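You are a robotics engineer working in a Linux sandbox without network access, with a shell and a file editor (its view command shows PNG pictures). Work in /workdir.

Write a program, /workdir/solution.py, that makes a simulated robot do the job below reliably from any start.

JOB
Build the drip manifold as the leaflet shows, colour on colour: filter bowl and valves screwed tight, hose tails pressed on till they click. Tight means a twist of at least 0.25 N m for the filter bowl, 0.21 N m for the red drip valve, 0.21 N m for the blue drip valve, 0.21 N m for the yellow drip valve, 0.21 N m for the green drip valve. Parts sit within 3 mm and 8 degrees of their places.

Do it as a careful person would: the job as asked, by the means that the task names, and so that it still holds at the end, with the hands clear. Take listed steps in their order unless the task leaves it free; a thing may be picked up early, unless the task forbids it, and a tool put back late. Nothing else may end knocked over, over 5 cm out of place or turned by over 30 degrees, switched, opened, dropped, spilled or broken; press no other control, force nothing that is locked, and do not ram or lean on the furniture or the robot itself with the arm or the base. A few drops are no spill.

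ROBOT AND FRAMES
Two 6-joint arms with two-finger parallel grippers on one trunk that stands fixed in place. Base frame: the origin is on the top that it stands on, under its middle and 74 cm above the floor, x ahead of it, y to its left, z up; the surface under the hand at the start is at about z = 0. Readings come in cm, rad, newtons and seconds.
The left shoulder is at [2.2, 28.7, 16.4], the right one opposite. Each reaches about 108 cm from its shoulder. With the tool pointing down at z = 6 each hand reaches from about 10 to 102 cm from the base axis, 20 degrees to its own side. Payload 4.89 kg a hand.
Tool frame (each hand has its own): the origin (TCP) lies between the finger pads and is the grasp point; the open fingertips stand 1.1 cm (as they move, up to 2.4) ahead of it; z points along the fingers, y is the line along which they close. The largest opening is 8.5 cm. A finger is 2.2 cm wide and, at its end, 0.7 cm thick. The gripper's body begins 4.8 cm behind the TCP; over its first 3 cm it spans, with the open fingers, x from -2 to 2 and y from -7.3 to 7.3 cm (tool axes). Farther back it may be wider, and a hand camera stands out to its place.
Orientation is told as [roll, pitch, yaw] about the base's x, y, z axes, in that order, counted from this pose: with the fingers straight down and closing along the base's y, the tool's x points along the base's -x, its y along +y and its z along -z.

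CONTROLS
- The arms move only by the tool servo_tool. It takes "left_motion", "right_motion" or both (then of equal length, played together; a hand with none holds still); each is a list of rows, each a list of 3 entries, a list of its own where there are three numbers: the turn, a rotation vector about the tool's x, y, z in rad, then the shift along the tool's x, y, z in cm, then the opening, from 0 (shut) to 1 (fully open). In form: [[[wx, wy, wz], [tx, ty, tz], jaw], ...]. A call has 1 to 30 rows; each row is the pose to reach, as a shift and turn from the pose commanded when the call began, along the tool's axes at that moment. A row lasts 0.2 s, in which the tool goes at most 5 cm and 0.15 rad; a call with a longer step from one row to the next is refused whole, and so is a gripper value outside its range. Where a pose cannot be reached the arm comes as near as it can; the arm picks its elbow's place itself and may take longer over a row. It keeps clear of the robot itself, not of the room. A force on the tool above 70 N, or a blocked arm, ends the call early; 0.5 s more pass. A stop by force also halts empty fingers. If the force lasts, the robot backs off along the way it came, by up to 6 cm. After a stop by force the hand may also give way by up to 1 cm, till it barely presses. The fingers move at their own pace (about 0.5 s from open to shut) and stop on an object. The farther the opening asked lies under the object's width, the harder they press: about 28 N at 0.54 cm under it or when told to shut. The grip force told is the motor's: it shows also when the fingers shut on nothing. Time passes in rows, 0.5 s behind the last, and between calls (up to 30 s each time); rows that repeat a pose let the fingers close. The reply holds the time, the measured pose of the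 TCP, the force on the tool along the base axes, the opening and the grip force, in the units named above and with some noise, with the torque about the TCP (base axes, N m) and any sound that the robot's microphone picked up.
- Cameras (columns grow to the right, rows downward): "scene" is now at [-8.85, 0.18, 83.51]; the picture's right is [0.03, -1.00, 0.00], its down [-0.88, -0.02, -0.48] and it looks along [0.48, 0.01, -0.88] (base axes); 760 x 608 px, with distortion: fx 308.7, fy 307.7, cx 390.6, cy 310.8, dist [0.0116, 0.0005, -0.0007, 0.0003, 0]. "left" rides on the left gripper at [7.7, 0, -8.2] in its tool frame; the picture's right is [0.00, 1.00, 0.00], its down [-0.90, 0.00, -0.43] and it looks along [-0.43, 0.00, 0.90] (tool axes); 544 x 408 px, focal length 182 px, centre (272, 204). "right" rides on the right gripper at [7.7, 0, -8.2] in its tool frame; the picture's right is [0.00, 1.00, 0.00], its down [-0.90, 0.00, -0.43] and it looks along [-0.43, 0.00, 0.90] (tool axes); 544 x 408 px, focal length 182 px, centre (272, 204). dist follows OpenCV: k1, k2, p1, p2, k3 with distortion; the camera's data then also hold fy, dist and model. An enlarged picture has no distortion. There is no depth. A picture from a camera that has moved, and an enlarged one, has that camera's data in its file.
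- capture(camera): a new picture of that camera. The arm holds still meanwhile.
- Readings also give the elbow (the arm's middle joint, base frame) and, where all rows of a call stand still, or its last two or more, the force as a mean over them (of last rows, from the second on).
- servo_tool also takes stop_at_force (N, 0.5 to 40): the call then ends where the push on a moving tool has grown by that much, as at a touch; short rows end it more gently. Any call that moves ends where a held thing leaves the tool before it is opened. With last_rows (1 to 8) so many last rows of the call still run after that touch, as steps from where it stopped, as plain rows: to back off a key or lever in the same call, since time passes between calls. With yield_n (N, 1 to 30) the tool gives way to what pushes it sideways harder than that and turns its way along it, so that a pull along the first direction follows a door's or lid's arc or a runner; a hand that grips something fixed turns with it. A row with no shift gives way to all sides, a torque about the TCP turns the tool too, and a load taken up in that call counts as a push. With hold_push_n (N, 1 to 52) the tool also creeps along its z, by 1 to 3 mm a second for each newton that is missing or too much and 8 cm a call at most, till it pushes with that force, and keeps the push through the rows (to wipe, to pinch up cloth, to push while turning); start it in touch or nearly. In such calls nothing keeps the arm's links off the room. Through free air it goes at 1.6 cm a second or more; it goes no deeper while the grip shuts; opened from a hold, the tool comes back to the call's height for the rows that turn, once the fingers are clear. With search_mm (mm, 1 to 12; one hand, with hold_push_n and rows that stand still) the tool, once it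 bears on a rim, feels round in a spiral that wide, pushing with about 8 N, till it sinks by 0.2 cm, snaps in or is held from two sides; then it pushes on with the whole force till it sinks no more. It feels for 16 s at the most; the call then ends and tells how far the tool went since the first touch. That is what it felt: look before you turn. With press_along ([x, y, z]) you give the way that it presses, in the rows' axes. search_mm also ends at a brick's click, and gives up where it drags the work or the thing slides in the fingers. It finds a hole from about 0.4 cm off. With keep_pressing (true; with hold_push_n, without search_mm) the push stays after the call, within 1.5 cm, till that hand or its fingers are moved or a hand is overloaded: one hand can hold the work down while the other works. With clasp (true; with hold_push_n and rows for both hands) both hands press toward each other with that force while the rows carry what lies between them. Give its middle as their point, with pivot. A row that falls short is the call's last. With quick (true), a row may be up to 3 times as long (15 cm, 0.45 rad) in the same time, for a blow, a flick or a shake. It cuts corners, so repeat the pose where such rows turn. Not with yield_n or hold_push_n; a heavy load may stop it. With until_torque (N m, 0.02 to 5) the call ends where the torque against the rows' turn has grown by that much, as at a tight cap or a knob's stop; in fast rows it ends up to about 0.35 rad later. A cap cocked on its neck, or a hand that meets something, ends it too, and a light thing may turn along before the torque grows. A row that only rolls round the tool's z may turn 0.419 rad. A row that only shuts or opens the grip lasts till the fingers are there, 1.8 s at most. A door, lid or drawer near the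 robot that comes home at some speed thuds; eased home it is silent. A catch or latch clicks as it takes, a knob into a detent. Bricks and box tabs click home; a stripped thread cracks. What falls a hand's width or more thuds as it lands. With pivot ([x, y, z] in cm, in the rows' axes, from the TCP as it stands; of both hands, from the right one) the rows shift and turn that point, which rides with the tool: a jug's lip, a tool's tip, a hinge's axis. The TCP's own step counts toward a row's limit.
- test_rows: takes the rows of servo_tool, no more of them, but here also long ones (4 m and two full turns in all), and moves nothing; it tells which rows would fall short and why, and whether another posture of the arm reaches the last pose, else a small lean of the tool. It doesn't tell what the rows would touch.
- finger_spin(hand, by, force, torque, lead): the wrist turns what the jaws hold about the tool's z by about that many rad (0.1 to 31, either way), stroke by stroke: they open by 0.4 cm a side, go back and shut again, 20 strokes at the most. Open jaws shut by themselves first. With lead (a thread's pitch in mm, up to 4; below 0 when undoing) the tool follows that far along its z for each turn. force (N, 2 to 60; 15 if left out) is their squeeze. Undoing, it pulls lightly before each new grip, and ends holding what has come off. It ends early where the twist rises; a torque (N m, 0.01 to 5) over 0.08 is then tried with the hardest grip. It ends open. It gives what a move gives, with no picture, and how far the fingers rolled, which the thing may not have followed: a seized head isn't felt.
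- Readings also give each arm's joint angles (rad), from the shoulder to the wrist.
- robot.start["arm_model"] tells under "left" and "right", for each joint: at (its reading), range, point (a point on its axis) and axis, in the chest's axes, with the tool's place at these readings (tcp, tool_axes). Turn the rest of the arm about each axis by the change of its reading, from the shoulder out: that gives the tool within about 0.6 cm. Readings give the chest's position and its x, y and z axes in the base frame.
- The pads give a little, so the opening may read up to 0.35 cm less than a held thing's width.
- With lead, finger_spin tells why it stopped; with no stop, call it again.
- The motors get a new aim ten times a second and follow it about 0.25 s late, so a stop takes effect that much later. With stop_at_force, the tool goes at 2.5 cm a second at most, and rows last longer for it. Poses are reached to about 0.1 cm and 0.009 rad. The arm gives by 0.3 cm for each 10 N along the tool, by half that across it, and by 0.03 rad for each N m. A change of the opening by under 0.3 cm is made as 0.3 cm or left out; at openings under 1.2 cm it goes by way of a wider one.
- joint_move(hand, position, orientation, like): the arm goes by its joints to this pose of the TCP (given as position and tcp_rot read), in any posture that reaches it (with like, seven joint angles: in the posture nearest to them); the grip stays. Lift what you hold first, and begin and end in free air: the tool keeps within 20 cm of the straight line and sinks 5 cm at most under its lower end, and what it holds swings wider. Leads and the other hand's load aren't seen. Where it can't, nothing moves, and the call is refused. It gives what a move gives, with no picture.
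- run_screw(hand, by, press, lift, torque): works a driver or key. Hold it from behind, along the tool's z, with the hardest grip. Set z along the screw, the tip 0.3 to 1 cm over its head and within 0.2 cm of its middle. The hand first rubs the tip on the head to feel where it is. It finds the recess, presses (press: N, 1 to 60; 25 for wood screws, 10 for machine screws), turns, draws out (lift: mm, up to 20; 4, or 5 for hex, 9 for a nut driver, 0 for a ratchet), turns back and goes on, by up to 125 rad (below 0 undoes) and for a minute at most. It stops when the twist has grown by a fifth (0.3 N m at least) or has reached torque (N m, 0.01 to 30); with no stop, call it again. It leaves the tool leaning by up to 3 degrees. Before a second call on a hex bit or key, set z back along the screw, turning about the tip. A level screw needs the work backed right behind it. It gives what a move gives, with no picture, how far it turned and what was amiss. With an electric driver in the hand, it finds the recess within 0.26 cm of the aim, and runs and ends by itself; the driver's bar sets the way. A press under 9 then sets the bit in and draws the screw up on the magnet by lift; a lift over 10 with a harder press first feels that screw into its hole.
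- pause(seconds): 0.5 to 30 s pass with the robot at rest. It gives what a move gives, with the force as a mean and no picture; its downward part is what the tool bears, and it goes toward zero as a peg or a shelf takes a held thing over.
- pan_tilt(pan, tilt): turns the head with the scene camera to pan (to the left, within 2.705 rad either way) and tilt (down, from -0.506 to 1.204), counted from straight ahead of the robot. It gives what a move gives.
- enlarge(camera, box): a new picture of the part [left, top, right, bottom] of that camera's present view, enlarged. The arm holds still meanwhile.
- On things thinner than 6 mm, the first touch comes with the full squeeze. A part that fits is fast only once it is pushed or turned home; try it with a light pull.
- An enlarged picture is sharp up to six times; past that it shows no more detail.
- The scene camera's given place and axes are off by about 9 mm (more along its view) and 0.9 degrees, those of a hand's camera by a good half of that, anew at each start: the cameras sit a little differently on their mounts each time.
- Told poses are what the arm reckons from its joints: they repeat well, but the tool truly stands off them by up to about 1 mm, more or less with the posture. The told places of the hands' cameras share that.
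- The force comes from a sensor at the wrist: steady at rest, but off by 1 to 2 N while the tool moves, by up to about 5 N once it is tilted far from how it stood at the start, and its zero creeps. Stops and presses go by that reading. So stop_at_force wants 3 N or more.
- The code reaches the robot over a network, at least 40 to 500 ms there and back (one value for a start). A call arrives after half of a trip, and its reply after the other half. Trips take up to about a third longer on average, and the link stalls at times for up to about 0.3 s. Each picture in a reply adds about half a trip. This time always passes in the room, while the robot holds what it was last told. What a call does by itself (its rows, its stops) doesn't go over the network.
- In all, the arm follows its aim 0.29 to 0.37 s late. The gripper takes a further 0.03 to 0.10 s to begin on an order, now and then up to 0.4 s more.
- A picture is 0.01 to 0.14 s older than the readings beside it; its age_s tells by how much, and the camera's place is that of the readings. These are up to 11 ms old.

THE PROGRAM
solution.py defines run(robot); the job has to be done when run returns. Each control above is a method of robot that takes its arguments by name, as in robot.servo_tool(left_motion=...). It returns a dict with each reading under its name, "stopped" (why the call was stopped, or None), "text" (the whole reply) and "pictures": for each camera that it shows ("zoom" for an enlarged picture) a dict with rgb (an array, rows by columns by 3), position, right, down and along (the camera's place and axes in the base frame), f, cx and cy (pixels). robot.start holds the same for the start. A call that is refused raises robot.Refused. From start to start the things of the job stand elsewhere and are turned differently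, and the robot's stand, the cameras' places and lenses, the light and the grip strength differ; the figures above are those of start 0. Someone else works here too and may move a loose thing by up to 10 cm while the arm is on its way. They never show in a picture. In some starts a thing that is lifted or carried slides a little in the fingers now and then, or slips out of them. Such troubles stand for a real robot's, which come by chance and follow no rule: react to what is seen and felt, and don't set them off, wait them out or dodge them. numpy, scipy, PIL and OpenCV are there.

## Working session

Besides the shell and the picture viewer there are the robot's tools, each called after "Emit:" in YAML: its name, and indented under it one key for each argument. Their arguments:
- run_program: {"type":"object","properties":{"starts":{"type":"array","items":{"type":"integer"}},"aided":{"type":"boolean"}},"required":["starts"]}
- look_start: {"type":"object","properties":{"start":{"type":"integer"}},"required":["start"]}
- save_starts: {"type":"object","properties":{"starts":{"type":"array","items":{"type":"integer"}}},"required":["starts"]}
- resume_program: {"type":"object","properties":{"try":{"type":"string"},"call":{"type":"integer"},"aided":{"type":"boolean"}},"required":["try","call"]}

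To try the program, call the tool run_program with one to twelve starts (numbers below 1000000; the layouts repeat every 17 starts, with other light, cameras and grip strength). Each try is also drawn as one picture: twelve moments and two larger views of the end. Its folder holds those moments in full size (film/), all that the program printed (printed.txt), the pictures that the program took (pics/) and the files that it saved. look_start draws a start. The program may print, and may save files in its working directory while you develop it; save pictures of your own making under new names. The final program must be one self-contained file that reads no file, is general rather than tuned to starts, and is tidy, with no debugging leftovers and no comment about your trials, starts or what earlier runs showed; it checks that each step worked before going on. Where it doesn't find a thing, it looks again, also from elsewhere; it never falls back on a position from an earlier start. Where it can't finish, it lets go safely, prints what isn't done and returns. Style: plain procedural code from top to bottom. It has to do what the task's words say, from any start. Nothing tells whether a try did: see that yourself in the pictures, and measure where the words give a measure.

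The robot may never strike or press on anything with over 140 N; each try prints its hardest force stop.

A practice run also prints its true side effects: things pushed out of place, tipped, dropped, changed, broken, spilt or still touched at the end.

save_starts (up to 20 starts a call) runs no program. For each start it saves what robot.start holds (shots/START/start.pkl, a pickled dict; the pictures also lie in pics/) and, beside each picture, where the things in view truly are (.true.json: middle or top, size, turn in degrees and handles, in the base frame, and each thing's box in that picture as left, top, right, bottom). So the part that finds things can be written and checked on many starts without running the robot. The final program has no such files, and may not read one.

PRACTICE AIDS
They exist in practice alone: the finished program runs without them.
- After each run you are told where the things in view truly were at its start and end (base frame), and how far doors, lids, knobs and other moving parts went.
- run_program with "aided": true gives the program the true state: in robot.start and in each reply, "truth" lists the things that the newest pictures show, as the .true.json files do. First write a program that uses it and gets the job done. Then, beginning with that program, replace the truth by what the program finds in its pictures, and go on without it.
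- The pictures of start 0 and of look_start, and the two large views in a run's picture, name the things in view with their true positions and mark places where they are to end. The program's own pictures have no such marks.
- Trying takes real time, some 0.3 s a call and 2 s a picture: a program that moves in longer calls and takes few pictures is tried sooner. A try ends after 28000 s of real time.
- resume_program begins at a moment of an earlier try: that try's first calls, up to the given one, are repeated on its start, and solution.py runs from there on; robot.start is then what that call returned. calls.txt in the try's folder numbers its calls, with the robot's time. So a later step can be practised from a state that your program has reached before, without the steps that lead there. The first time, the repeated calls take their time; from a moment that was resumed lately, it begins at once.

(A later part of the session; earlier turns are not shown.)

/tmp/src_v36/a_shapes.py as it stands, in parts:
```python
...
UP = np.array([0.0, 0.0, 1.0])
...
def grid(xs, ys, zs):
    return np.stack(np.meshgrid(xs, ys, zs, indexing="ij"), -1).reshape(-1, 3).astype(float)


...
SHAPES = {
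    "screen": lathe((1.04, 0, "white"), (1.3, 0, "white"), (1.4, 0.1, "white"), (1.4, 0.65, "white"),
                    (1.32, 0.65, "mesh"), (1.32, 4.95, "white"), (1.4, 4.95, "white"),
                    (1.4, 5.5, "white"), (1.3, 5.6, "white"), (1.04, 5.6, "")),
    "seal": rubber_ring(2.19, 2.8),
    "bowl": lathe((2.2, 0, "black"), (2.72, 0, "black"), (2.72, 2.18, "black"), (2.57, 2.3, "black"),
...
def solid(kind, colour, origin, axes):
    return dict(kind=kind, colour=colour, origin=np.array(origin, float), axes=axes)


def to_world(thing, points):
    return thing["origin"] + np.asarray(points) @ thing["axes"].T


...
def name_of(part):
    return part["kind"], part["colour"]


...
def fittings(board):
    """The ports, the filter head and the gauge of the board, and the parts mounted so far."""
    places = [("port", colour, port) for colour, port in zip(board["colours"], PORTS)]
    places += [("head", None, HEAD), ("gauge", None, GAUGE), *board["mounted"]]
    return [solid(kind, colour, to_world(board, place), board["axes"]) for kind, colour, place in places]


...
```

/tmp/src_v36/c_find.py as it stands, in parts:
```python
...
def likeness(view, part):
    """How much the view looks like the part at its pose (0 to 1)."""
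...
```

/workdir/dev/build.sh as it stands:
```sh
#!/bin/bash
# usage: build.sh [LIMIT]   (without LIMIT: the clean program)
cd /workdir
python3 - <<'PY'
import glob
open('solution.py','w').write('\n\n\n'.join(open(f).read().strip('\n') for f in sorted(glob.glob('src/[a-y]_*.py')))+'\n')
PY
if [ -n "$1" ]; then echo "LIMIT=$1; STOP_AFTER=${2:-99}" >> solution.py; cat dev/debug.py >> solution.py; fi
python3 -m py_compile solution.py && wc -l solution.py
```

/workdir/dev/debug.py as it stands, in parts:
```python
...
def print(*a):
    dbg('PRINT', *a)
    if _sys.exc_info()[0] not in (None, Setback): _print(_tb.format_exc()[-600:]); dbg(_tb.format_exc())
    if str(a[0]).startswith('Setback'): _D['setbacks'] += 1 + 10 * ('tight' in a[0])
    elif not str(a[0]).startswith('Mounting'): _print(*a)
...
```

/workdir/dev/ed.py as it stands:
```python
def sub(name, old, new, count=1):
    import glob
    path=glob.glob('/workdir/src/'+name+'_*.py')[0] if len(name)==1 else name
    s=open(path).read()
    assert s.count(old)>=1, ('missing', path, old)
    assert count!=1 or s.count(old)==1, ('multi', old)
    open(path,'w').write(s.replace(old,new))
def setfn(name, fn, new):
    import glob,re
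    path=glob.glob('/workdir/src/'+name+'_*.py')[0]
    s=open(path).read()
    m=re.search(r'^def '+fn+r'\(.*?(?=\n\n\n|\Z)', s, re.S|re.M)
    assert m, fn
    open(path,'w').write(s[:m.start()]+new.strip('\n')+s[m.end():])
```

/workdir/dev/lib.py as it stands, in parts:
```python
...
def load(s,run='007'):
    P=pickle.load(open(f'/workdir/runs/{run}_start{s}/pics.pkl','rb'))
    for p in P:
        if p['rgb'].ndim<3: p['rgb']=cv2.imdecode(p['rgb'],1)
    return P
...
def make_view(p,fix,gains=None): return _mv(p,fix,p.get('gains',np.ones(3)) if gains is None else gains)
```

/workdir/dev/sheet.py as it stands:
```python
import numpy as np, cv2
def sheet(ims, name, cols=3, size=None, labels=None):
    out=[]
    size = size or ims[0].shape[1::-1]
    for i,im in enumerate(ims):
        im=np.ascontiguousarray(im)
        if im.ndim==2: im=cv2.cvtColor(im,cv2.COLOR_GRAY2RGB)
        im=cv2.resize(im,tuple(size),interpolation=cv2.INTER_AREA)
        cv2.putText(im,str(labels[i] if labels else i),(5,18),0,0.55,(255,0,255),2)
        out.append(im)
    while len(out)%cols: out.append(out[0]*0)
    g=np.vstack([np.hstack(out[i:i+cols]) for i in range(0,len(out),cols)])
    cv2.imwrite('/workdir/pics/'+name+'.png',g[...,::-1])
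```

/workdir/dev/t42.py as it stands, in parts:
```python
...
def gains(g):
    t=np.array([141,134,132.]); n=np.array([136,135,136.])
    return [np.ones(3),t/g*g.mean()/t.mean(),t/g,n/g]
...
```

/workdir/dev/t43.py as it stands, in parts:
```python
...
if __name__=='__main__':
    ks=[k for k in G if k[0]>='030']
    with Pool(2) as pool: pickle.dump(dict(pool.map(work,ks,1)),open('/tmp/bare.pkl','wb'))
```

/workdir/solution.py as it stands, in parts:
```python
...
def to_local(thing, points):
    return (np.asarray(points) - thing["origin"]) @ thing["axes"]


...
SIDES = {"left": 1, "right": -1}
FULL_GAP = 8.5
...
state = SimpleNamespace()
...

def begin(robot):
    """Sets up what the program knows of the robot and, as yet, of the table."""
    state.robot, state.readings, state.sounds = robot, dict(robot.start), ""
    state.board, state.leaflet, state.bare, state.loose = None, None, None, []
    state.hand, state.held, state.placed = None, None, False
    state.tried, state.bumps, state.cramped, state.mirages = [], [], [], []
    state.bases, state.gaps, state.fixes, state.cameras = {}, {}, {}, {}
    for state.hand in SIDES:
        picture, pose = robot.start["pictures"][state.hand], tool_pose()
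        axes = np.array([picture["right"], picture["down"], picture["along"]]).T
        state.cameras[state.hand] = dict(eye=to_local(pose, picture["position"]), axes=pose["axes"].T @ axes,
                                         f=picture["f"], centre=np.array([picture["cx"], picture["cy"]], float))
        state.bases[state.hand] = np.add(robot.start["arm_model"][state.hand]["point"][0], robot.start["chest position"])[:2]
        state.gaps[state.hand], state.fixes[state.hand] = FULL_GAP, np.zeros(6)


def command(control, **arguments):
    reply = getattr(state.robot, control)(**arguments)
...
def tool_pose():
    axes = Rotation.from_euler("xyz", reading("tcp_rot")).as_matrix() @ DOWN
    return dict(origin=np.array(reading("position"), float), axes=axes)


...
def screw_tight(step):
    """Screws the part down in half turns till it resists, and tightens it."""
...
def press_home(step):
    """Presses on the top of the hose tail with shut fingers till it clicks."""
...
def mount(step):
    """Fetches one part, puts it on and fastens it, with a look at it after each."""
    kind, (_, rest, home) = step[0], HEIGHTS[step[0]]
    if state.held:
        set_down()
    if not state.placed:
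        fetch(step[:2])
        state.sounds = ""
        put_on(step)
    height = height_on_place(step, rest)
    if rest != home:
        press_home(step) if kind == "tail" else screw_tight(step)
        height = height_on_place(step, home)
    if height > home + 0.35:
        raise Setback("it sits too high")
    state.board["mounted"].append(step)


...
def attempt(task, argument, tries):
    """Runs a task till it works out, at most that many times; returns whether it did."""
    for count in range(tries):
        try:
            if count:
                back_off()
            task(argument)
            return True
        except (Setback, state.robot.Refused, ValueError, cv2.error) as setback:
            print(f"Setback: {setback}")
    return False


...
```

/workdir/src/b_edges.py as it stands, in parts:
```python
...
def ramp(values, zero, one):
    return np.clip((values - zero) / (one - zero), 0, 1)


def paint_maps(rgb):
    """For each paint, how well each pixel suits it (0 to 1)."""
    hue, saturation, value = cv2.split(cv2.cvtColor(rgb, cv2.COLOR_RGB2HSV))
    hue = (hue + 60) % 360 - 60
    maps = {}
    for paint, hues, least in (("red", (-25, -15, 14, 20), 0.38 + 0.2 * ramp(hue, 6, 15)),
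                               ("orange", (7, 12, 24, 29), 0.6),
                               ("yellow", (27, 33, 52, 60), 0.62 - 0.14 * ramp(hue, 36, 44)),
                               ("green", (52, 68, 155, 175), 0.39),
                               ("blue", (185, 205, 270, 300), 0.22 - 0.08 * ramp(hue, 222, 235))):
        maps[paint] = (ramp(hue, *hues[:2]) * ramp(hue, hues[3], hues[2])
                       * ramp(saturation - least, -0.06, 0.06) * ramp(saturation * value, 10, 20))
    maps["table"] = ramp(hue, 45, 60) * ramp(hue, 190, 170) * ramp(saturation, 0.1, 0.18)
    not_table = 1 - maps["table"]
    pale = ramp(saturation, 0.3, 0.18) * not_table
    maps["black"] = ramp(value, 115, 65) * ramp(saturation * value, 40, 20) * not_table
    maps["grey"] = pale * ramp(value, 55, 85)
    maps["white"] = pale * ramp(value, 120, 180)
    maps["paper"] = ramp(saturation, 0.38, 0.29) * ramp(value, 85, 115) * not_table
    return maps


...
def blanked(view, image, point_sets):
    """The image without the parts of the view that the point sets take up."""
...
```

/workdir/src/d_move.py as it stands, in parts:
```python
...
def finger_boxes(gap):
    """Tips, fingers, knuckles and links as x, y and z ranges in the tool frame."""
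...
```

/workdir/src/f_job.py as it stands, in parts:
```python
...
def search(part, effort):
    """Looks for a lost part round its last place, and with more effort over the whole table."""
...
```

```bash
cd /workdir/dev; cat > t44.py <<'E'
from lib import *
B=pickle.load(open('/tmp/bare.pkl','rb')); ims=[];lab=[]
for k in [('031','119'),('036','156'),('036','164'),('036','160'),('032','142'),('030','112'),('032','151'),('036','162'),('036','155')]:
    a,b=(np.unpackbits(x).reshape(500,800) for x in B[k])
    ims.append(np.ascontiguousarray(np.dstack([b*255,a*255,a*b*255]).astype(np.uint8)[::-1,::-1])); lab.append(' '.join(k))
sheet(ims,'a',3,(480,300),lab)
for run,s in (('036','155'),('036','172'),('032','138'),('031','135'),('032','152')):
    P=pickle.load(open(f'/workdir/runs/{run}_start{s}/pics.pkl','rb')); L=P[-1]['leaflet']; print(run,s,L['origin'],np.degrees(np.arctan2(L['axes'][1,0],L['axes'][0,0])))
E
python3 t44.py
```

```text
036 155 [52.619  3.013  0.45 ] -1.2442613610847928
036 172 [51.69   1.896  0.45 ] -0.030911333351574557
032 138 [51.645  2.078  0.45 ] 0.019391466394267042
031 135 [52.013 11.907  0.45 ] 1.46277937087824
032 152 [51.701 12.066  0.45 ] 0.05158927118744757
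```

View /workdir/pics/a.png

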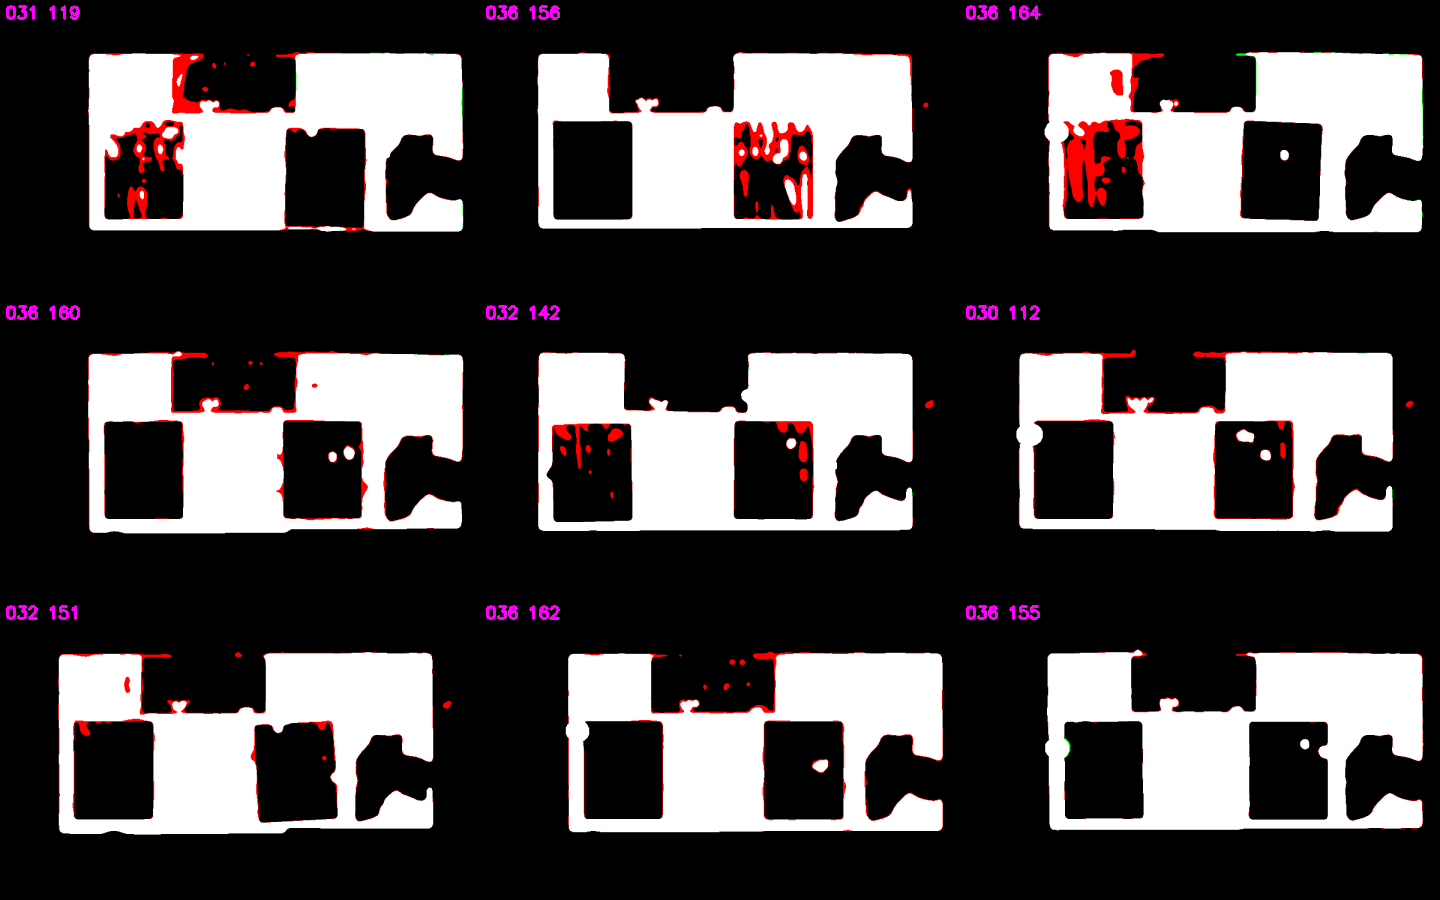

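```bash
cd /workdir; python3 - <<'E'
import sys; sys.path.insert(0,'dev')
from ed import *
sub('b','maps["table"] = ramp(hue, 45, 60) * ramp(hue, 190, 170) * ramp(saturation, 0.1, 0.18)','maps["table"] = ramp(hue, 45, 60) * ramp(hue, 190, 170) * ramp(saturation, 0.1, 0.18) * ramp(value, 185, 160)')
E
cd dev; sed -i "s/ks=\[k for k in G if k\[0\]>='030'\]/ks=[k for k in G if k[0]<'030' or k[1] in '119 156 164 160 142 112 151 162 155'.split()]/" t43.py; time OMP_NUM_THREADS=1 timeout 570 python3 t43.py; python3 t44.py >/dev/null
```

```text
023 68 | min 0.80 mean 0.91 bare 4330 [] leaf 0.0 | min 0.80 mean 0.91 bare 4394 []
023 69 | min 0.82 mean 0.91 bare 4391 [] leaf 0.0 | min 0.82 mean 0.92 bare 4451 []
023 70 | min 0.77 mean 0.92 bare 4396 [] leaf 0.0 | min 0.75 mean 0.92 bare 4445 []
023 72 | min 0.76 mean 0.89 bare 4355 [] leaf 0.3 | min 0.71 mean 0.87 bare 4485 []
023 74 | min 0.68 mean 0.89 bare 4444 [] leaf 0.0 | min 0.68 mean 0.89 bare 4476 []
023 76 | min 0.80 mean 0.89 bare 4465 [] leaf 0.0 | min 0.80 mean 0.89 bare 4470 []
023 77 | min 0.79 mean 0.92 bare 4354 [] leaf 0.0 | min 0.78 mean 0.91 bare 4470 []
023 80 | min 0.72 mean 0.89 bare 4439 [] leaf 0.1 | min 0.71 mean 0.89 bare 4510 ['rva0.8', 'gta0.8', 'bta0.8']
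023 81 | min 0.82 mean 0.92 bare 4311 [] leaf 0.0 | min 0.65 mean 0.87 bare 4422 ['gva1.2', 'yva1.3', 'rva1.1', 'gta1.1']
023 83 | min 0.78 mean 0.88 bare 4473 [] leaf 0.0 | min 0.78 mean 0.89 bare 4483 []
029 71 | min 0.73 mean 0.88 bare 4420 [] leaf 0.0 | min 0.73 mean 0.88 bare 4446 []
023 84 | min 0.80 mean 0.91 bare 4451 [] leaf 0.3 | min 0.82 mean 0.91 bare 4538 []
029 75 | min 0.71 mean 0.86 bare 4085 [] leaf 0.0 | min 0.73 mean 0.87 bare 4408 []
029 73 | min 0.69 mean 0.87 bare 4322 [] leaf 0.0 | min 0.78 mean 0.89 bare 4459 []
029 78 | min 0.70 mean 0.92 bare 4472 [] leaf 0.0 | min 0.83 mean 0.93 bare 4523 []
029 79 | min 0.79 mean 0.90 bare 4254 [] leaf 0.2 | min 0.77 mean 0.90 bare 4365 []
029 80 | min 0.81 mean 0.91 bare 4400 [] leaf 0.0 | min 0.81 mean 0.91 bare 4431 []
029 81 | min 0.82 mean 0.91 bare 4370 [] leaf 0.0 | min 0.79 mean 0.91 bare 4437 []
029 82 | min 0.84 mean 0.92 bare 4449 [] leaf 0.0 | min 0.84 mean 0.92 bare 4520 []
029 85 | min 0.83 mean 0.92 bare 4536 [] leaf 0.0 | min 0.82 mean 0.92 bare 4542 []
029 87 | min 0.66 mean 0.89 bare 4375 [] leaf 0.0 | min 0.81 mean 0.90 bare 4425 []
029 86 | min 0.74 mean 0.89 bare 4370 [] leaf 0.0 | min 0.72 mean 0.88 bare 4450 ['wsc0.8']
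029 91 | min 0.62 mean 0.88 bare 4449 [] leaf 0.0 | min 0.61 mean 0.88 bare 4503 []
031 119 | min 0.81 mean 0.92 bare 4298 [] leaf 0.0 | min 0.81 mean 0.92 bare 4416 []
030 112 | min 0.70 mean 0.88 bare 4383 [] leaf 0.0 | min 0.81 mean 0.90 bare 4546 ['wsc0.7']
032 151 | min 0.81 mean 0.91 bare 4353 [] leaf 0.0 | min 0.78 mean 0.90 bare 4497 []
032 142 | min 0.66 mean 0.89 bare 4402 [] leaf 0.0 | min 0.66 mean 0.89 bare 4473 []
036 155 | min 0.60 mean 0.86 bare 4377 [] leaf 1.4 | min 0.58 mean 0.85 bare 4422 []
036 156 | min 0.81 mean 0.93 bare 4180 [] leaf 0.0 | min 0.81 mean 0.92 bare 4338 []
036 160 | min 0.58 mean 0.83 bare 4316 [] leaf 0.0 | min 0.79 mean 0.88 bare 4514 []
036 164 | min 0.76 mean 0.89 bare 4361 [] leaf 0.0 | min 0.75 mean 0.90 bare 4474 []
036 162 | min 0.51 mean 0.80 bare 4362 [] leaf 0.0 | min 0.70 mean 0.89 bare 4512 []
real	2m26.257s
user	4m37.039s
sys	0m2.160s
```

View /workdir/pics/a.png

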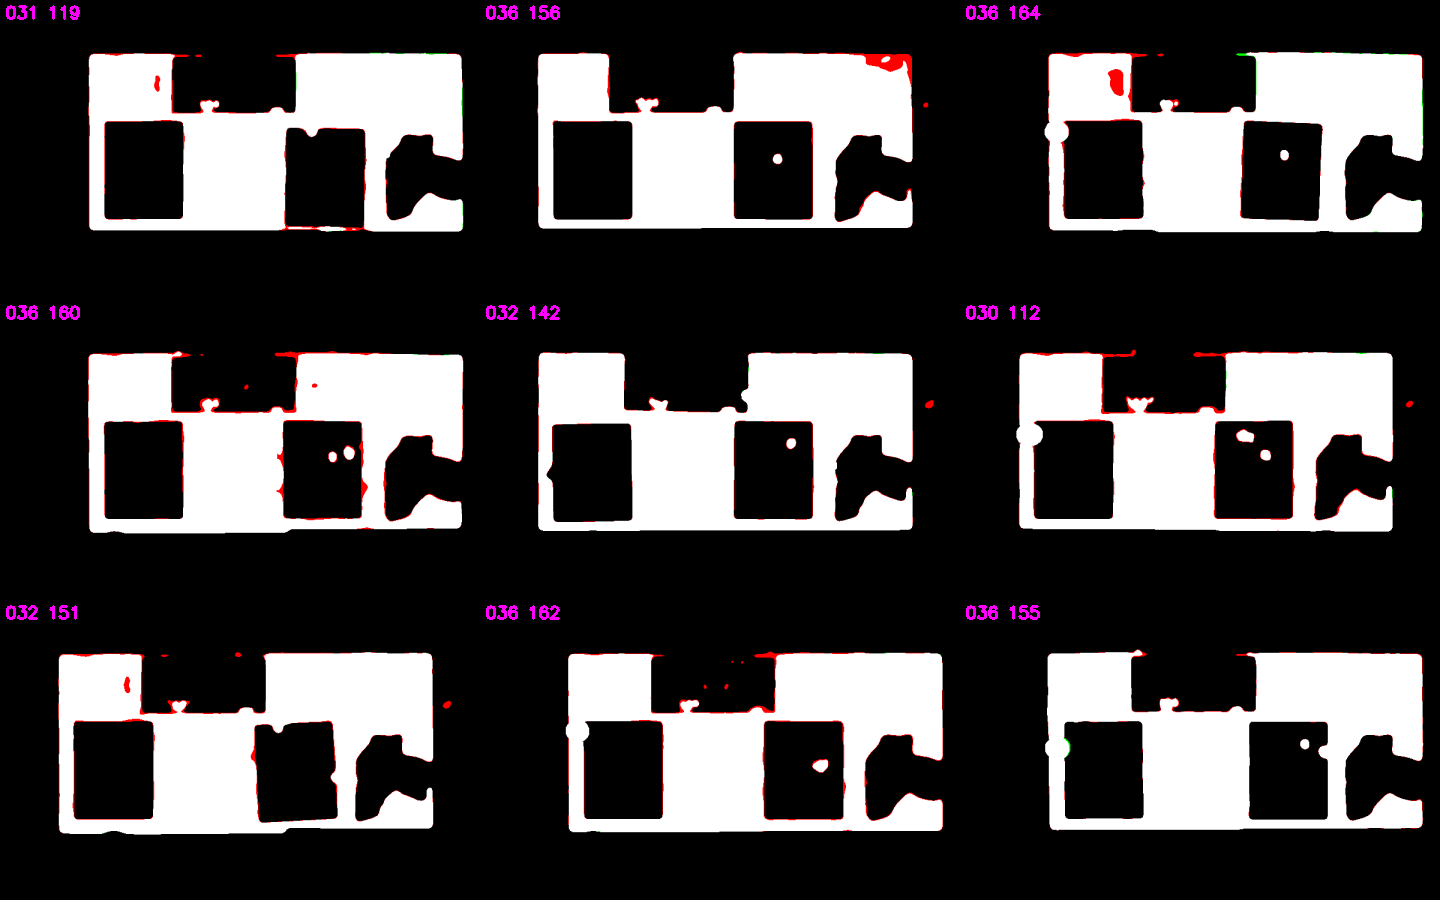

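```bash
cd /workdir/dev; cat > t45.py <<'E'
from lib import *
import re,collections
D=collections.defaultdict(list)
for f in sorted(glob.glob('/workdir/runs/03[026]_*/log.txt')):
    k=f.split('/')[-2]
    for l in open(f):
        m=re.search(r'\] (SEEN_ON_PLACE|LOCATE|CHECK_GRIP) (\w+) (\w+) mid .* like (\S+) ERR \[(.*?)\]',l)
        if m:
            e=np.array(m[5].split(),float); D[m[1],m[3],'exy'].append((np.hypot(*e[:2]),k)); D[m[1],m[3],'ez'].append((e[2],k))
            if m[1]!='CHECK_GRIP': D[m[1],m[3],'like'].append((float(m[4]),k))
        m=re.search(r'\] (CHECK_BOARD|CALIBRATE) .*support (\S+)',l)
        if m: D[m[1],].append((float(m[2]),k))
        m=re.search(r'\] TIGHTEN (\S+)',l)
        if m: D['T',].append((float(m[1]),k))
for k in sorted(D):
    v=sorted(D[k]); a=np.array([x[0] for x in v]); print(k,len(a),np.percentile(a,[0,2,50,98,100]).round(2),v[0][1],v[-1][1])
E
python3 t45.py; cat > t46.py <<'E'
from lib import *
import re
from multiprocessing import Pool
G=pickle.load(open('/tmp/grey.pkl','rb'))
def work(k):
    run,s=k; d=f'/workdir/runs/{run}_start{s}'; P={p['n']:p for p in pickle.load(open(d+'/pics.pkl','rb'))}; rows=[]
    for l in open(d+'/log.txt'):
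        m=re.search(r'\[(\d+) .*\] SEEN_ON_PLACE (\w+) (\w+) mid \[(.*?)\] tilt (\S+) like (\S+)',l)
        if not m or float(m[5])>3: continue
        p=P[int(m[1])]; part=solid(m[3],m[2],np.array(m[4].split(),float)-UP*SHAPES[m[3]]['height']/2,np.eye(3))
        part['beside']=[o for o in fittings(p['board']) if np.linalg.norm(o['origin'][:2]-part['origin'][:2])<1]
        im=cv2.imdecode(p['rgb'],1); r=[]
        for g in (np.ones(3),136/G[k][p['cam']]):
            v=make_view(dict(p,rgb=im),p['fix'],g); v['free']=blanked(v,v['free'],[to_world(p['tool'],grid(*x)) for x in finger_boxes(p['gap'])]); r.append(likeness(v,part))
        rows.append((name_of(part),r,k,p['n']))
    return rows
if __name__=='__main__':
    with Pool(2) as pool: R=sum(pool.map(work,[k for k in G if k[0]>='030']),[])
    for n in sorted({r[0] for r in R}):
        Q=[r for r in R if r[0]==n]; a=np.array([r[1] for r in Q]); print(n,len(a),a.min(0).round(2),np.percentile(a,5,axis=0).round(2),a.mean(0).round(2),Q[a[:,1].argmin()][2:])
E
OMP_NUM_THREADS=1 python3 t46.py
```

```text
('CALIBRATE',) 72 [0.92 0.92 0.94 0.96 0.96] 030_start116 030_start115
('CHECK_BOARD',) 540 [0.8  0.86 0.92 0.97 0.97] 030_start115 036_start179
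('CHECK_GRIP', 'bowl', 'exy') 36 [0.03 0.04 0.1  0.18 0.18] 030_start111 030_start112
('CHECK_GRIP', 'bowl', 'ez') 36 [0.04 0.04 0.11 0.16 0.17] 032_start148 032_start146
('CHECK_GRIP', 'screen', 'exy') 41 [0.02 0.02 0.07 0.13 0.14] 030_start107 032_start140
('CHECK_GRIP', 'screen', 'ez') 41 [-0.13 -0.12 -0.05  0.05  0.12] 030_start106 036_start155
('CHECK_GRIP', 'seal', 'exy') 36 [0.03 0.03 0.09 0.14 0.16] 030_start117 030_start108
('CHECK_GRIP', 'seal', 'ez') 36 [-0.17 -0.17 -0.08  0.01  0.03] 030_start107 036_start172
('CHECK_GRIP', 'tail', 'exy') 187 [0.01 0.01 0.08 0.22 0.8 ] 030_start112 030_start107
('CHECK_GRIP', 'tail', 'ez') 187 [-0.25 -0.15 -0.05  0.04  0.28] 030_start108 030_start108
('CHECK_GRIP', 'valve', 'exy') 197 [0.01 0.03 0.09 0.25 0.39] 030_start114 036_start160
('CHECK_GRIP', 'valve', 'ez') 197 [-0.84 -0.23 -0.06  0.02  0.07] 036_start158 030_start109
('CHECK_GRIP', 'washer', 'exy') 146 [0.01 0.01 0.09 0.19 0.26] 036_start155 032_start149
('CHECK_GRIP', 'washer', 'ez') 146 [-0.38 -0.08  0.01  0.11  0.13] 032_start148 036_start160
('LOCATE', 'bowl', 'exy') 36 [0.01 0.02 0.07 0.16 0.17] 036_start175 036_start155
('LOCATE', 'bowl', 'ez') 36 [-0.03 -0.02  0.05  0.1   0.11] 030_start116 030_start112
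('LOCATE', 'bowl', 'like') 36 [0.81 0.86 0.93 0.96 0.97] 036_start155 030_start114
('LOCATE', 'screen', 'exy') 41 [0.01 0.02 0.07 0.16 0.19] 036_start175 036_start155
('LOCATE', 'screen', 'ez') 41 [-0.1  -0.09 -0.05  0.16  0.22] 030_start117 036_start155
('LOCATE', 'screen', 'like') 41 [0.77 0.79 0.92 0.94 0.95] 030_start117 030_start111
('LOCATE', 'seal', 'exy') 72 [0.   0.02 0.08 0.15 0.16] 030_start107 030_start112
('LOCATE', 'seal', 'ez') 72 [-0.14 -0.13 -0.06  0.06  0.07] 030_start116 036_start172
('LOCATE', 'seal', 'like') 72 [0.84 0.85 0.89 0.93 0.94] 036_start155 036_start156
('LOCATE', 'tail', 'exy') 190 [0.   0.02 0.09 0.2  0.24] 036_start155 036_start158
('LOCATE', 'tail', 'ez') 190 [-0.24 -0.14 -0.03  0.07  0.09] 036_start160 030_start113
('LOCATE', 'tail', 'like') 190 [0.53 0.68 0.86 0.92 0.92] 036_start162 036_start174
('LOCATE', 'valve', 'exy') 202 [0.01 0.02 0.11 0.24 0.32] 036_start156 032_start136
('LOCATE', 'valve', 'ez') 202 [-0.25 -0.13 -0.02  0.08  0.1 ] 030_start116 030_start109
('LOCATE', 'valve', 'like') 202 [0.65 0.71 0.84 0.91 0.92] 036_start160 036_start179
('LOCATE', 'washer', 'exy') 146 [0.01 0.01 0.07 0.15 0.18] 032_start144 036_start164
('LOCATE', 'washer', 'ez') 146 [-0.09 -0.05  0.02  0.14  0.19] 030_start116 032_start152
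('LOCATE', 'washer', 'like') 146 [0.82 0.85 0.9  0.92 0.95] 036_start155 032_start144
('SEEN_ON_PLACE', 'bowl', 'exy') 72 [0.01 0.01 0.08 0.19 0.2 ] 032_start148 036_start162
('SEEN_ON_PLACE', 'bowl', 'ez') 72 [0.07 0.1  0.17 0.21 0.24] 036_start175 036_start157
('SEEN_ON_PLACE', 'bowl', 'like') 72 [0.83 0.84 0.88 0.93 0.93] 030_start113 036_start174
('SEEN_ON_PLACE', 'screen', 'exy') 36 [0.03 0.03 0.08 0.17 0.17] 030_start107 036_start164
('SEEN_ON_PLACE', 'screen', 'ez') 36 [-0.11 -0.07 -0.01  0.04  0.04] 032_start137 036_start156
('SEEN_ON_PLACE', 'screen', 'like') 36 [0.77 0.78 0.82 0.87 0.87] 036_start175 032_start140
('SEEN_ON_PLACE', 'seal', 'exy') 72 [0.   0.02 0.09 0.2  0.22] 036_start157 036_start164
('SEEN_ON_PLACE', 'seal', 'ez') 72 [-0.26 -0.22 -0.06  0.02  0.04] 036_start164 030_start106
('SEEN_ON_PLACE', 'seal', 'like') 72 [0.72 0.76 0.89 0.93 0.93] 036_start174 036_start179
('SEEN_ON_PLACE', 'tail', 'exy') 284 [0.   0.02 0.1  0.19 0.23] 030_start113 032_start136
('SEEN_ON_PLACE', 'tail', 'ez') 284 [-0.18 -0.12  0.02  0.09  0.11] 030_start111 030_start117
('SEEN_ON_PLACE', 'tail', 'like') 284 [0.79 0.8  0.86 0.9  0.91] 030_start117 036_start179
('SEEN_ON_PLACE', 'valve', 'exy') 288 [0.01 0.02 0.11 0.22 0.28] 030_start105 032_start146
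('SEEN_ON_PLACE', 'valve', 'ez') 288 [-0.2  -0.1   0.    0.07  0.08] 036_start174 036_start175
('SEEN_ON_PLACE', 'valve', 'like') 288 [0.79 0.82 0.9  0.94 0.95] 036_start155 036_start158
('SEEN_ON_PLACE', 'washer', 'exy') 144 [0.01 0.01 0.09 0.18 0.21] 030_start115 036_start164
('SEEN_ON_PLACE', 'washer', 'ez') 144 [-0.13 -0.08  0.1   0.19  0.24] 032_start146 030_start112
('SEEN_ON_PLACE', 'washer', 'like') 144 [0.77 0.82 0.93 0.98 0.99] 036_start177 032_start150
('T',) 210 [0.02 0.04 0.45 0.74 0.92] 030_start114 030_start111
('bowl', 'black') 88 [0.84 0.84] [0.87 0.87] [0.9  0.91] (('032', '142'), 214)
('screen', 'white') 48 [0.76 0.77] [0.78 0.78] [0.81 0.81] (('036', '175'), 99)
('seal', 'orange') 48 [0.65 0.65] [0.7 0.7] [0.84 0.84] (('031', '129'), 210)
('tail', 'blue') 86 [0.78 0.78] [0.8 0.8] [0.82 0.82] (('030', '117'), 918)
('tail', 'green') 92 [0.84 0.84] [0.84 0.85] [0.87 0.87] (('030', '105'), 761)
('tail', 'red') 88 [0.8 0.8] [0.81 0.81] [0.85 0.85] (('030', '115'), 1000)
('tail', 'yellow') 90 [0.83 0.83] [0.84 0.84] [0.87 0.87] (('032', '149'), 812)
('valve', 'blue') 90 [0.84 0.84] [0.87 0.87] [0.9 0.9] (('030', '117'), 616)
('valve', 'green') 94 [0.85 0.84] [0.86 0.86] [0.9 0.9] (('032', '148'), 463)
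('valve', 'red') 96 [0.76 0.79] [0.79 0.8 ] [0.86 0.86] (('036', '175'), 736)
('valve', 'yellow') 96 [0.82 0.83] [0.85 0.86] [0.9 0.9] (('031', '135'), 708)
('washer', 'orange') 187 [0.77 0.77] [0.84 0.85] [0.92 0.92] (('030', '108'), 308)
```

```bash
cd /workdir; python3 - <<'E'
import sys; sys.path.insert(0,'dev')
from ed import *
sub('f','''        press_home(step) if kind == "tail" else screw_tight(step)
''','''        fasten = press_home if kind == "tail" else screw_tight
        fasten(step)
''')
sub('f','''    """Runs a task till it works out, at most that many times; returns whether it did."""''','''    """Runs a task till it works out, at most that many times; returns whether it did.

    A refused call and a picture that shows too little to compute with count as setbacks too.
    """''')
setfn('d','begin','''def begin(robot):
    """Sets up what the program knows of the robot and, as yet, of the table."""
    state.robot, state.readings, state.sounds = robot, dict(robot.start), ""
    state.board, state.leaflet, state.bare, state.loose = None, None, None, []
    state.hand, state.held, state.placed = None, None, False
    # What setbacks have taught: grips that failed, places the fingers hit, hands without room, false sightings.
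    state.tried, state.bumps, state.cramped, state.mirages = [], [], [], []
    state.bases, state.gaps, state.cameras, state.fixes, state.gains = {}, {}, {}, {}, {}
    for hand in SIDES:
        state.hand = hand
        picture, pose = robot.start["pictures"][hand], tool_pose()
        axes = np.array([picture["right"], picture["down"], picture["along"]]).T
        state.cameras[hand] = dict(eye=to_local(pose, picture["position"]), axes=pose["axes"].T @ axes,
                                   f=picture["f"], centre=np.array([picture["cx"], picture["cy"]], float))
        state.bases[hand] = np.add(robot.start["arm_model"][hand]["point"][0], robot.start["chest position"])[:2]
        state.gaps[hand], state.fixes[hand], state.gains[hand] = FULL_GAP, np.zeros(6), np.ones(3)
''')
E
dev/build.sh; python3 -m pyflakes solution.py 2>&1 | head; awk 'length>120{print FILENAME":"FNR": "length}' src/*.py | wc -l; awk 'length>125{print FILENAME":"FNR": "$0}' src/*.py
python3 - <<'E'
import ast,re
s=open('/workdir/solution.py').read(); t=ast.parse(s)
names=[n.name for n in t.body if isinstance(n,(ast.FunctionDef,ast.ClassDef))]
for n in t.body:
    if isinstance(n,ast.Assign):
        names+=[x.id for tg in n.targets for x in ast.walk(tg) if isinstance(x,ast.Name)]
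print([n for n in names if len(re.findall(r'\b'+n+r'\b',s))<2], [n for n in set(names) if names.count(n)>1])
E
grep -n "#" solution.py | cut -c1-170; grep -h "SEEN_ON_PLACE black bowl" runs/03[026]*/log.txt | sed 's/.*mid \[ *\([^]]*\)\].*ERR.*/\1/' | awk '{print $3}' | sort -n | tr '\n' ' '
```

```text
1709 solution.py
python3.13: No module named pyflakes
22
src/b_edges.py:165:         wanted.append(shifts[np.concatenate([alignments(view, *edges, some).sum(1) for some in np.array_split(shifts, 25)]).argmax()])
src/c_find.py:90:         suits = np.maximum(sample(view["paint"][paint], pixels), sample(view["paint"][IN_SHADE.get(paint, paint)], pixels) / 3)
src/e_plan.py:42:     slabs = [((-BOARD_HALF[0], BOARD_HALF[0]), (-BOARD_HALF[1], BOARD_HALF[1]), BOARD_TOP), ((-5, 6.2), (-13.2, -10), PIPE_TOP)]
src/e_plan.py:72:     things = heights_of([board_points(state.board), leaflet_points(state.leaflet), *state.bumps] + [skin(one) for one in solids])
src/e_plan.py:100:     joints = backed(pose, WRIST_BACK)["origin"] + np.array([(0, 0), (10, 0), (10, 6), (10, 13)]) @ [inward, SIDES[state.hand] * aside]
src/f_job.py:166:         state.held.update(origin=np.array([0, -0.18, 4.5 if state.held["kind"] == "seal" else 1.4]), axes=turn([-np.pi / 2, 0, 0]))
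src/f_job.py:172:     reaches, tight, loose = (0.3, 0.2, 0.15, 0.1, 0.1), np.r_[0.3, 0.03, 0.08, 0.01 + 0.02 * hinge], np.r_[1, 0.03, 1, 0.01 + 0.2 * hinge]
src/f_job.py:176:     shifts, needed = grid(span(-1.2, 1.2, 0.15), [0], span(-1.5, 1.5, 0.15) * loose[2]) @ pose["axes"].T, best["likeness"] + 0.1
src/f_job.py:246:     way = min(np.outer((1, -1), lifted["axes"][:, 0]), key=lambda way: max(3, heights[near(seal["origin"] + 3 * way, 3)].max()))
src/f_job.py:391:                 for guess, freedom in guesses), key=lambda part: part["likeness"] - 0.05 * (part["origin"][2] > height + 0.5))
['run'] []
13:# ---------------------------------------------------------------- geometry
81:# The paint "own" stands for the colour of the part; "" is a face of no certain look.
108:# The board, in its own frame: the origin is on the table under its middle.
115:# The leaflet, in its own frame: the origin is the middle of its lower edge.
252:# ---------------------------------------------------------------- pictures
444:# ---------------------------------------------------------------- finding things
449:# The shares of a face that must show its paint for no likeness and for full likeness.
451:# What some paints look like in deep shade; such pixels count for a third.
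654:# ---------------------------------------------------------------- the arms
660:# Parts of the hand camera's picture: all that lies beside the fingers, and somewhat more.
681:    # What setbacks have taught: grips that failed, places the fingers hit, hands without room, false sightings.
866:# ---------------------------------------------------------------- planning
868:# For each kind of part, its width where it is gripped and the height of that place.
873:# Angles between tool and part, with their costs. Up to END_ON the part can go straight to
874:# its place; a steeper grip first stands it on the table, or lays it down to be gripped anew.
1099:        # A part that is let go slightly askew settles on its foot by itself, a ring from any slant.
1155:# ---------------------------------------------------------------- looking round
1319:        # It has flipped over and lies flat between the pads.
1340:# ---------------------------------------------------------------- handling
1342:# For each kind of part, the height of its bottom as it meets its place, as it rests there, and once home.
1345:# The twist that is aimed at in tightening, and the least that counts when the fingers slip sooner.
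1380:        # The fingertips swing forward as they close, so they need that much room.
1476:        # The finger inside the ring has no room beside the screen, so the ring slides down by itself.
10.07 10.1 10.11 10.14 10.15 10.15 10.15 10.15 10.15 10.15 10.15 10.16 10.16 10.16 10.16 10.16 10.16 10.16 10.16 10.17 10.17 10.17 10.17 10.17 10.17 10.17 10.17 10.17 10.18 10.18 10.18 10.18 10.18 10.19 10.19 10.2 10.71 10.71 10.72 10.73 10.73 10.75 10.75 10.75 10.75 10.75 10.76 10.76 10.76 10.76 10.76 10.77 10.77 10.77 10.77 10.77 10.77 10.77 10.78 10.78 10.78 10.79 10.79 10.79 10.79 10.8 10.8 10.8 10.8 10.81 10.81 10.84 
```

```bash
cd /workdir; cp solution.py /tmp/before.py; awk 'length>120{print FILENAME":"FNR": "$0}' src/*.py | awk 'length<150 || 1' | grep -v "wanted.append\|suits =\|slabs = \|things = h\|joints = \|held.update\|reaches, tight\|shifts, needed\|way = min\|for guess, freedom"
```

```text
src/c_find.py:66:         sides = [polyline(leaflet, [(0, y, 0), (0, y, 0) + 0.3 * LEAFLET_RISE], 0.5) for y in (-LEAFLET_HALF, LEAFLET_HALF)]
src/c_find.py:167:             total += (sample(view["paint"][valve["colour"]], project(view, knob)) - np.where(before_nut, 1, 0.4)) @ shown
src/c_find.py:173:     return np.linalg.norm(skin(a).mean(0) - skin(b).mean(0)) < 0.6 + max(SHAPES[one["kind"]]["radius"] for one in (a, b))
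src/c_find.py:207:         sets.append(to_world(leaflet, np.vstack([grid([0], ys, [0]) + share * LEAFLET_RISE for share in span(0, 1, 0.1)])))
src/e_plan.py:50:     covered = heights_of([board_points(state.board)] + [skin(part) for part in state.loose if skin(part)[:, 2].min() < 0.5])
src/e_plan.py:101:     return np.vstack([to_world(pose, points) - np.outer(slack, UP), (joints[:, None] + circle(6, -7, 8)).reshape(-1, 3)])
src/e_plan.py:229:     tips = np.vstack([grid(*ranges) for gap in (0, 1.2) for ranges in finger_boxes(reading("finger_gap") + gap)]) + 0.05 * UP
src/e_plan.py:252:     site_costs = [0.03 * np.linalg.norm(site - tool_pose()["origin"]) - 0.3 * min(room[cells(site)], 8) for site in sites]
src/e_plan.py:258:                  if grasp["slant"] in (1.1, -0.77) and abs(grasp["pose"]["axes"][2, 1]) < 0.1 > grasp["pose"]["axes"][2, 2]]
src/f_job.py:72:     found = detect_parts(views, [name_of(part) for part in lost], scenery, known + fittings(state.board) + state.mirages)
src/f_job.py:101:         take_stock([view_from(part["origin"] + offset, 26) for offset in ((10, -9, 0), (10, 9, 0), (-2, 9, 0), (-2, -9, 0))])
src/f_job.py:510:             state.loose.append(dict(solid(*name_of(state.held), tool_pose()["origin"] * (1, 1, 0), np.eye(3)), likeness=0))
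```

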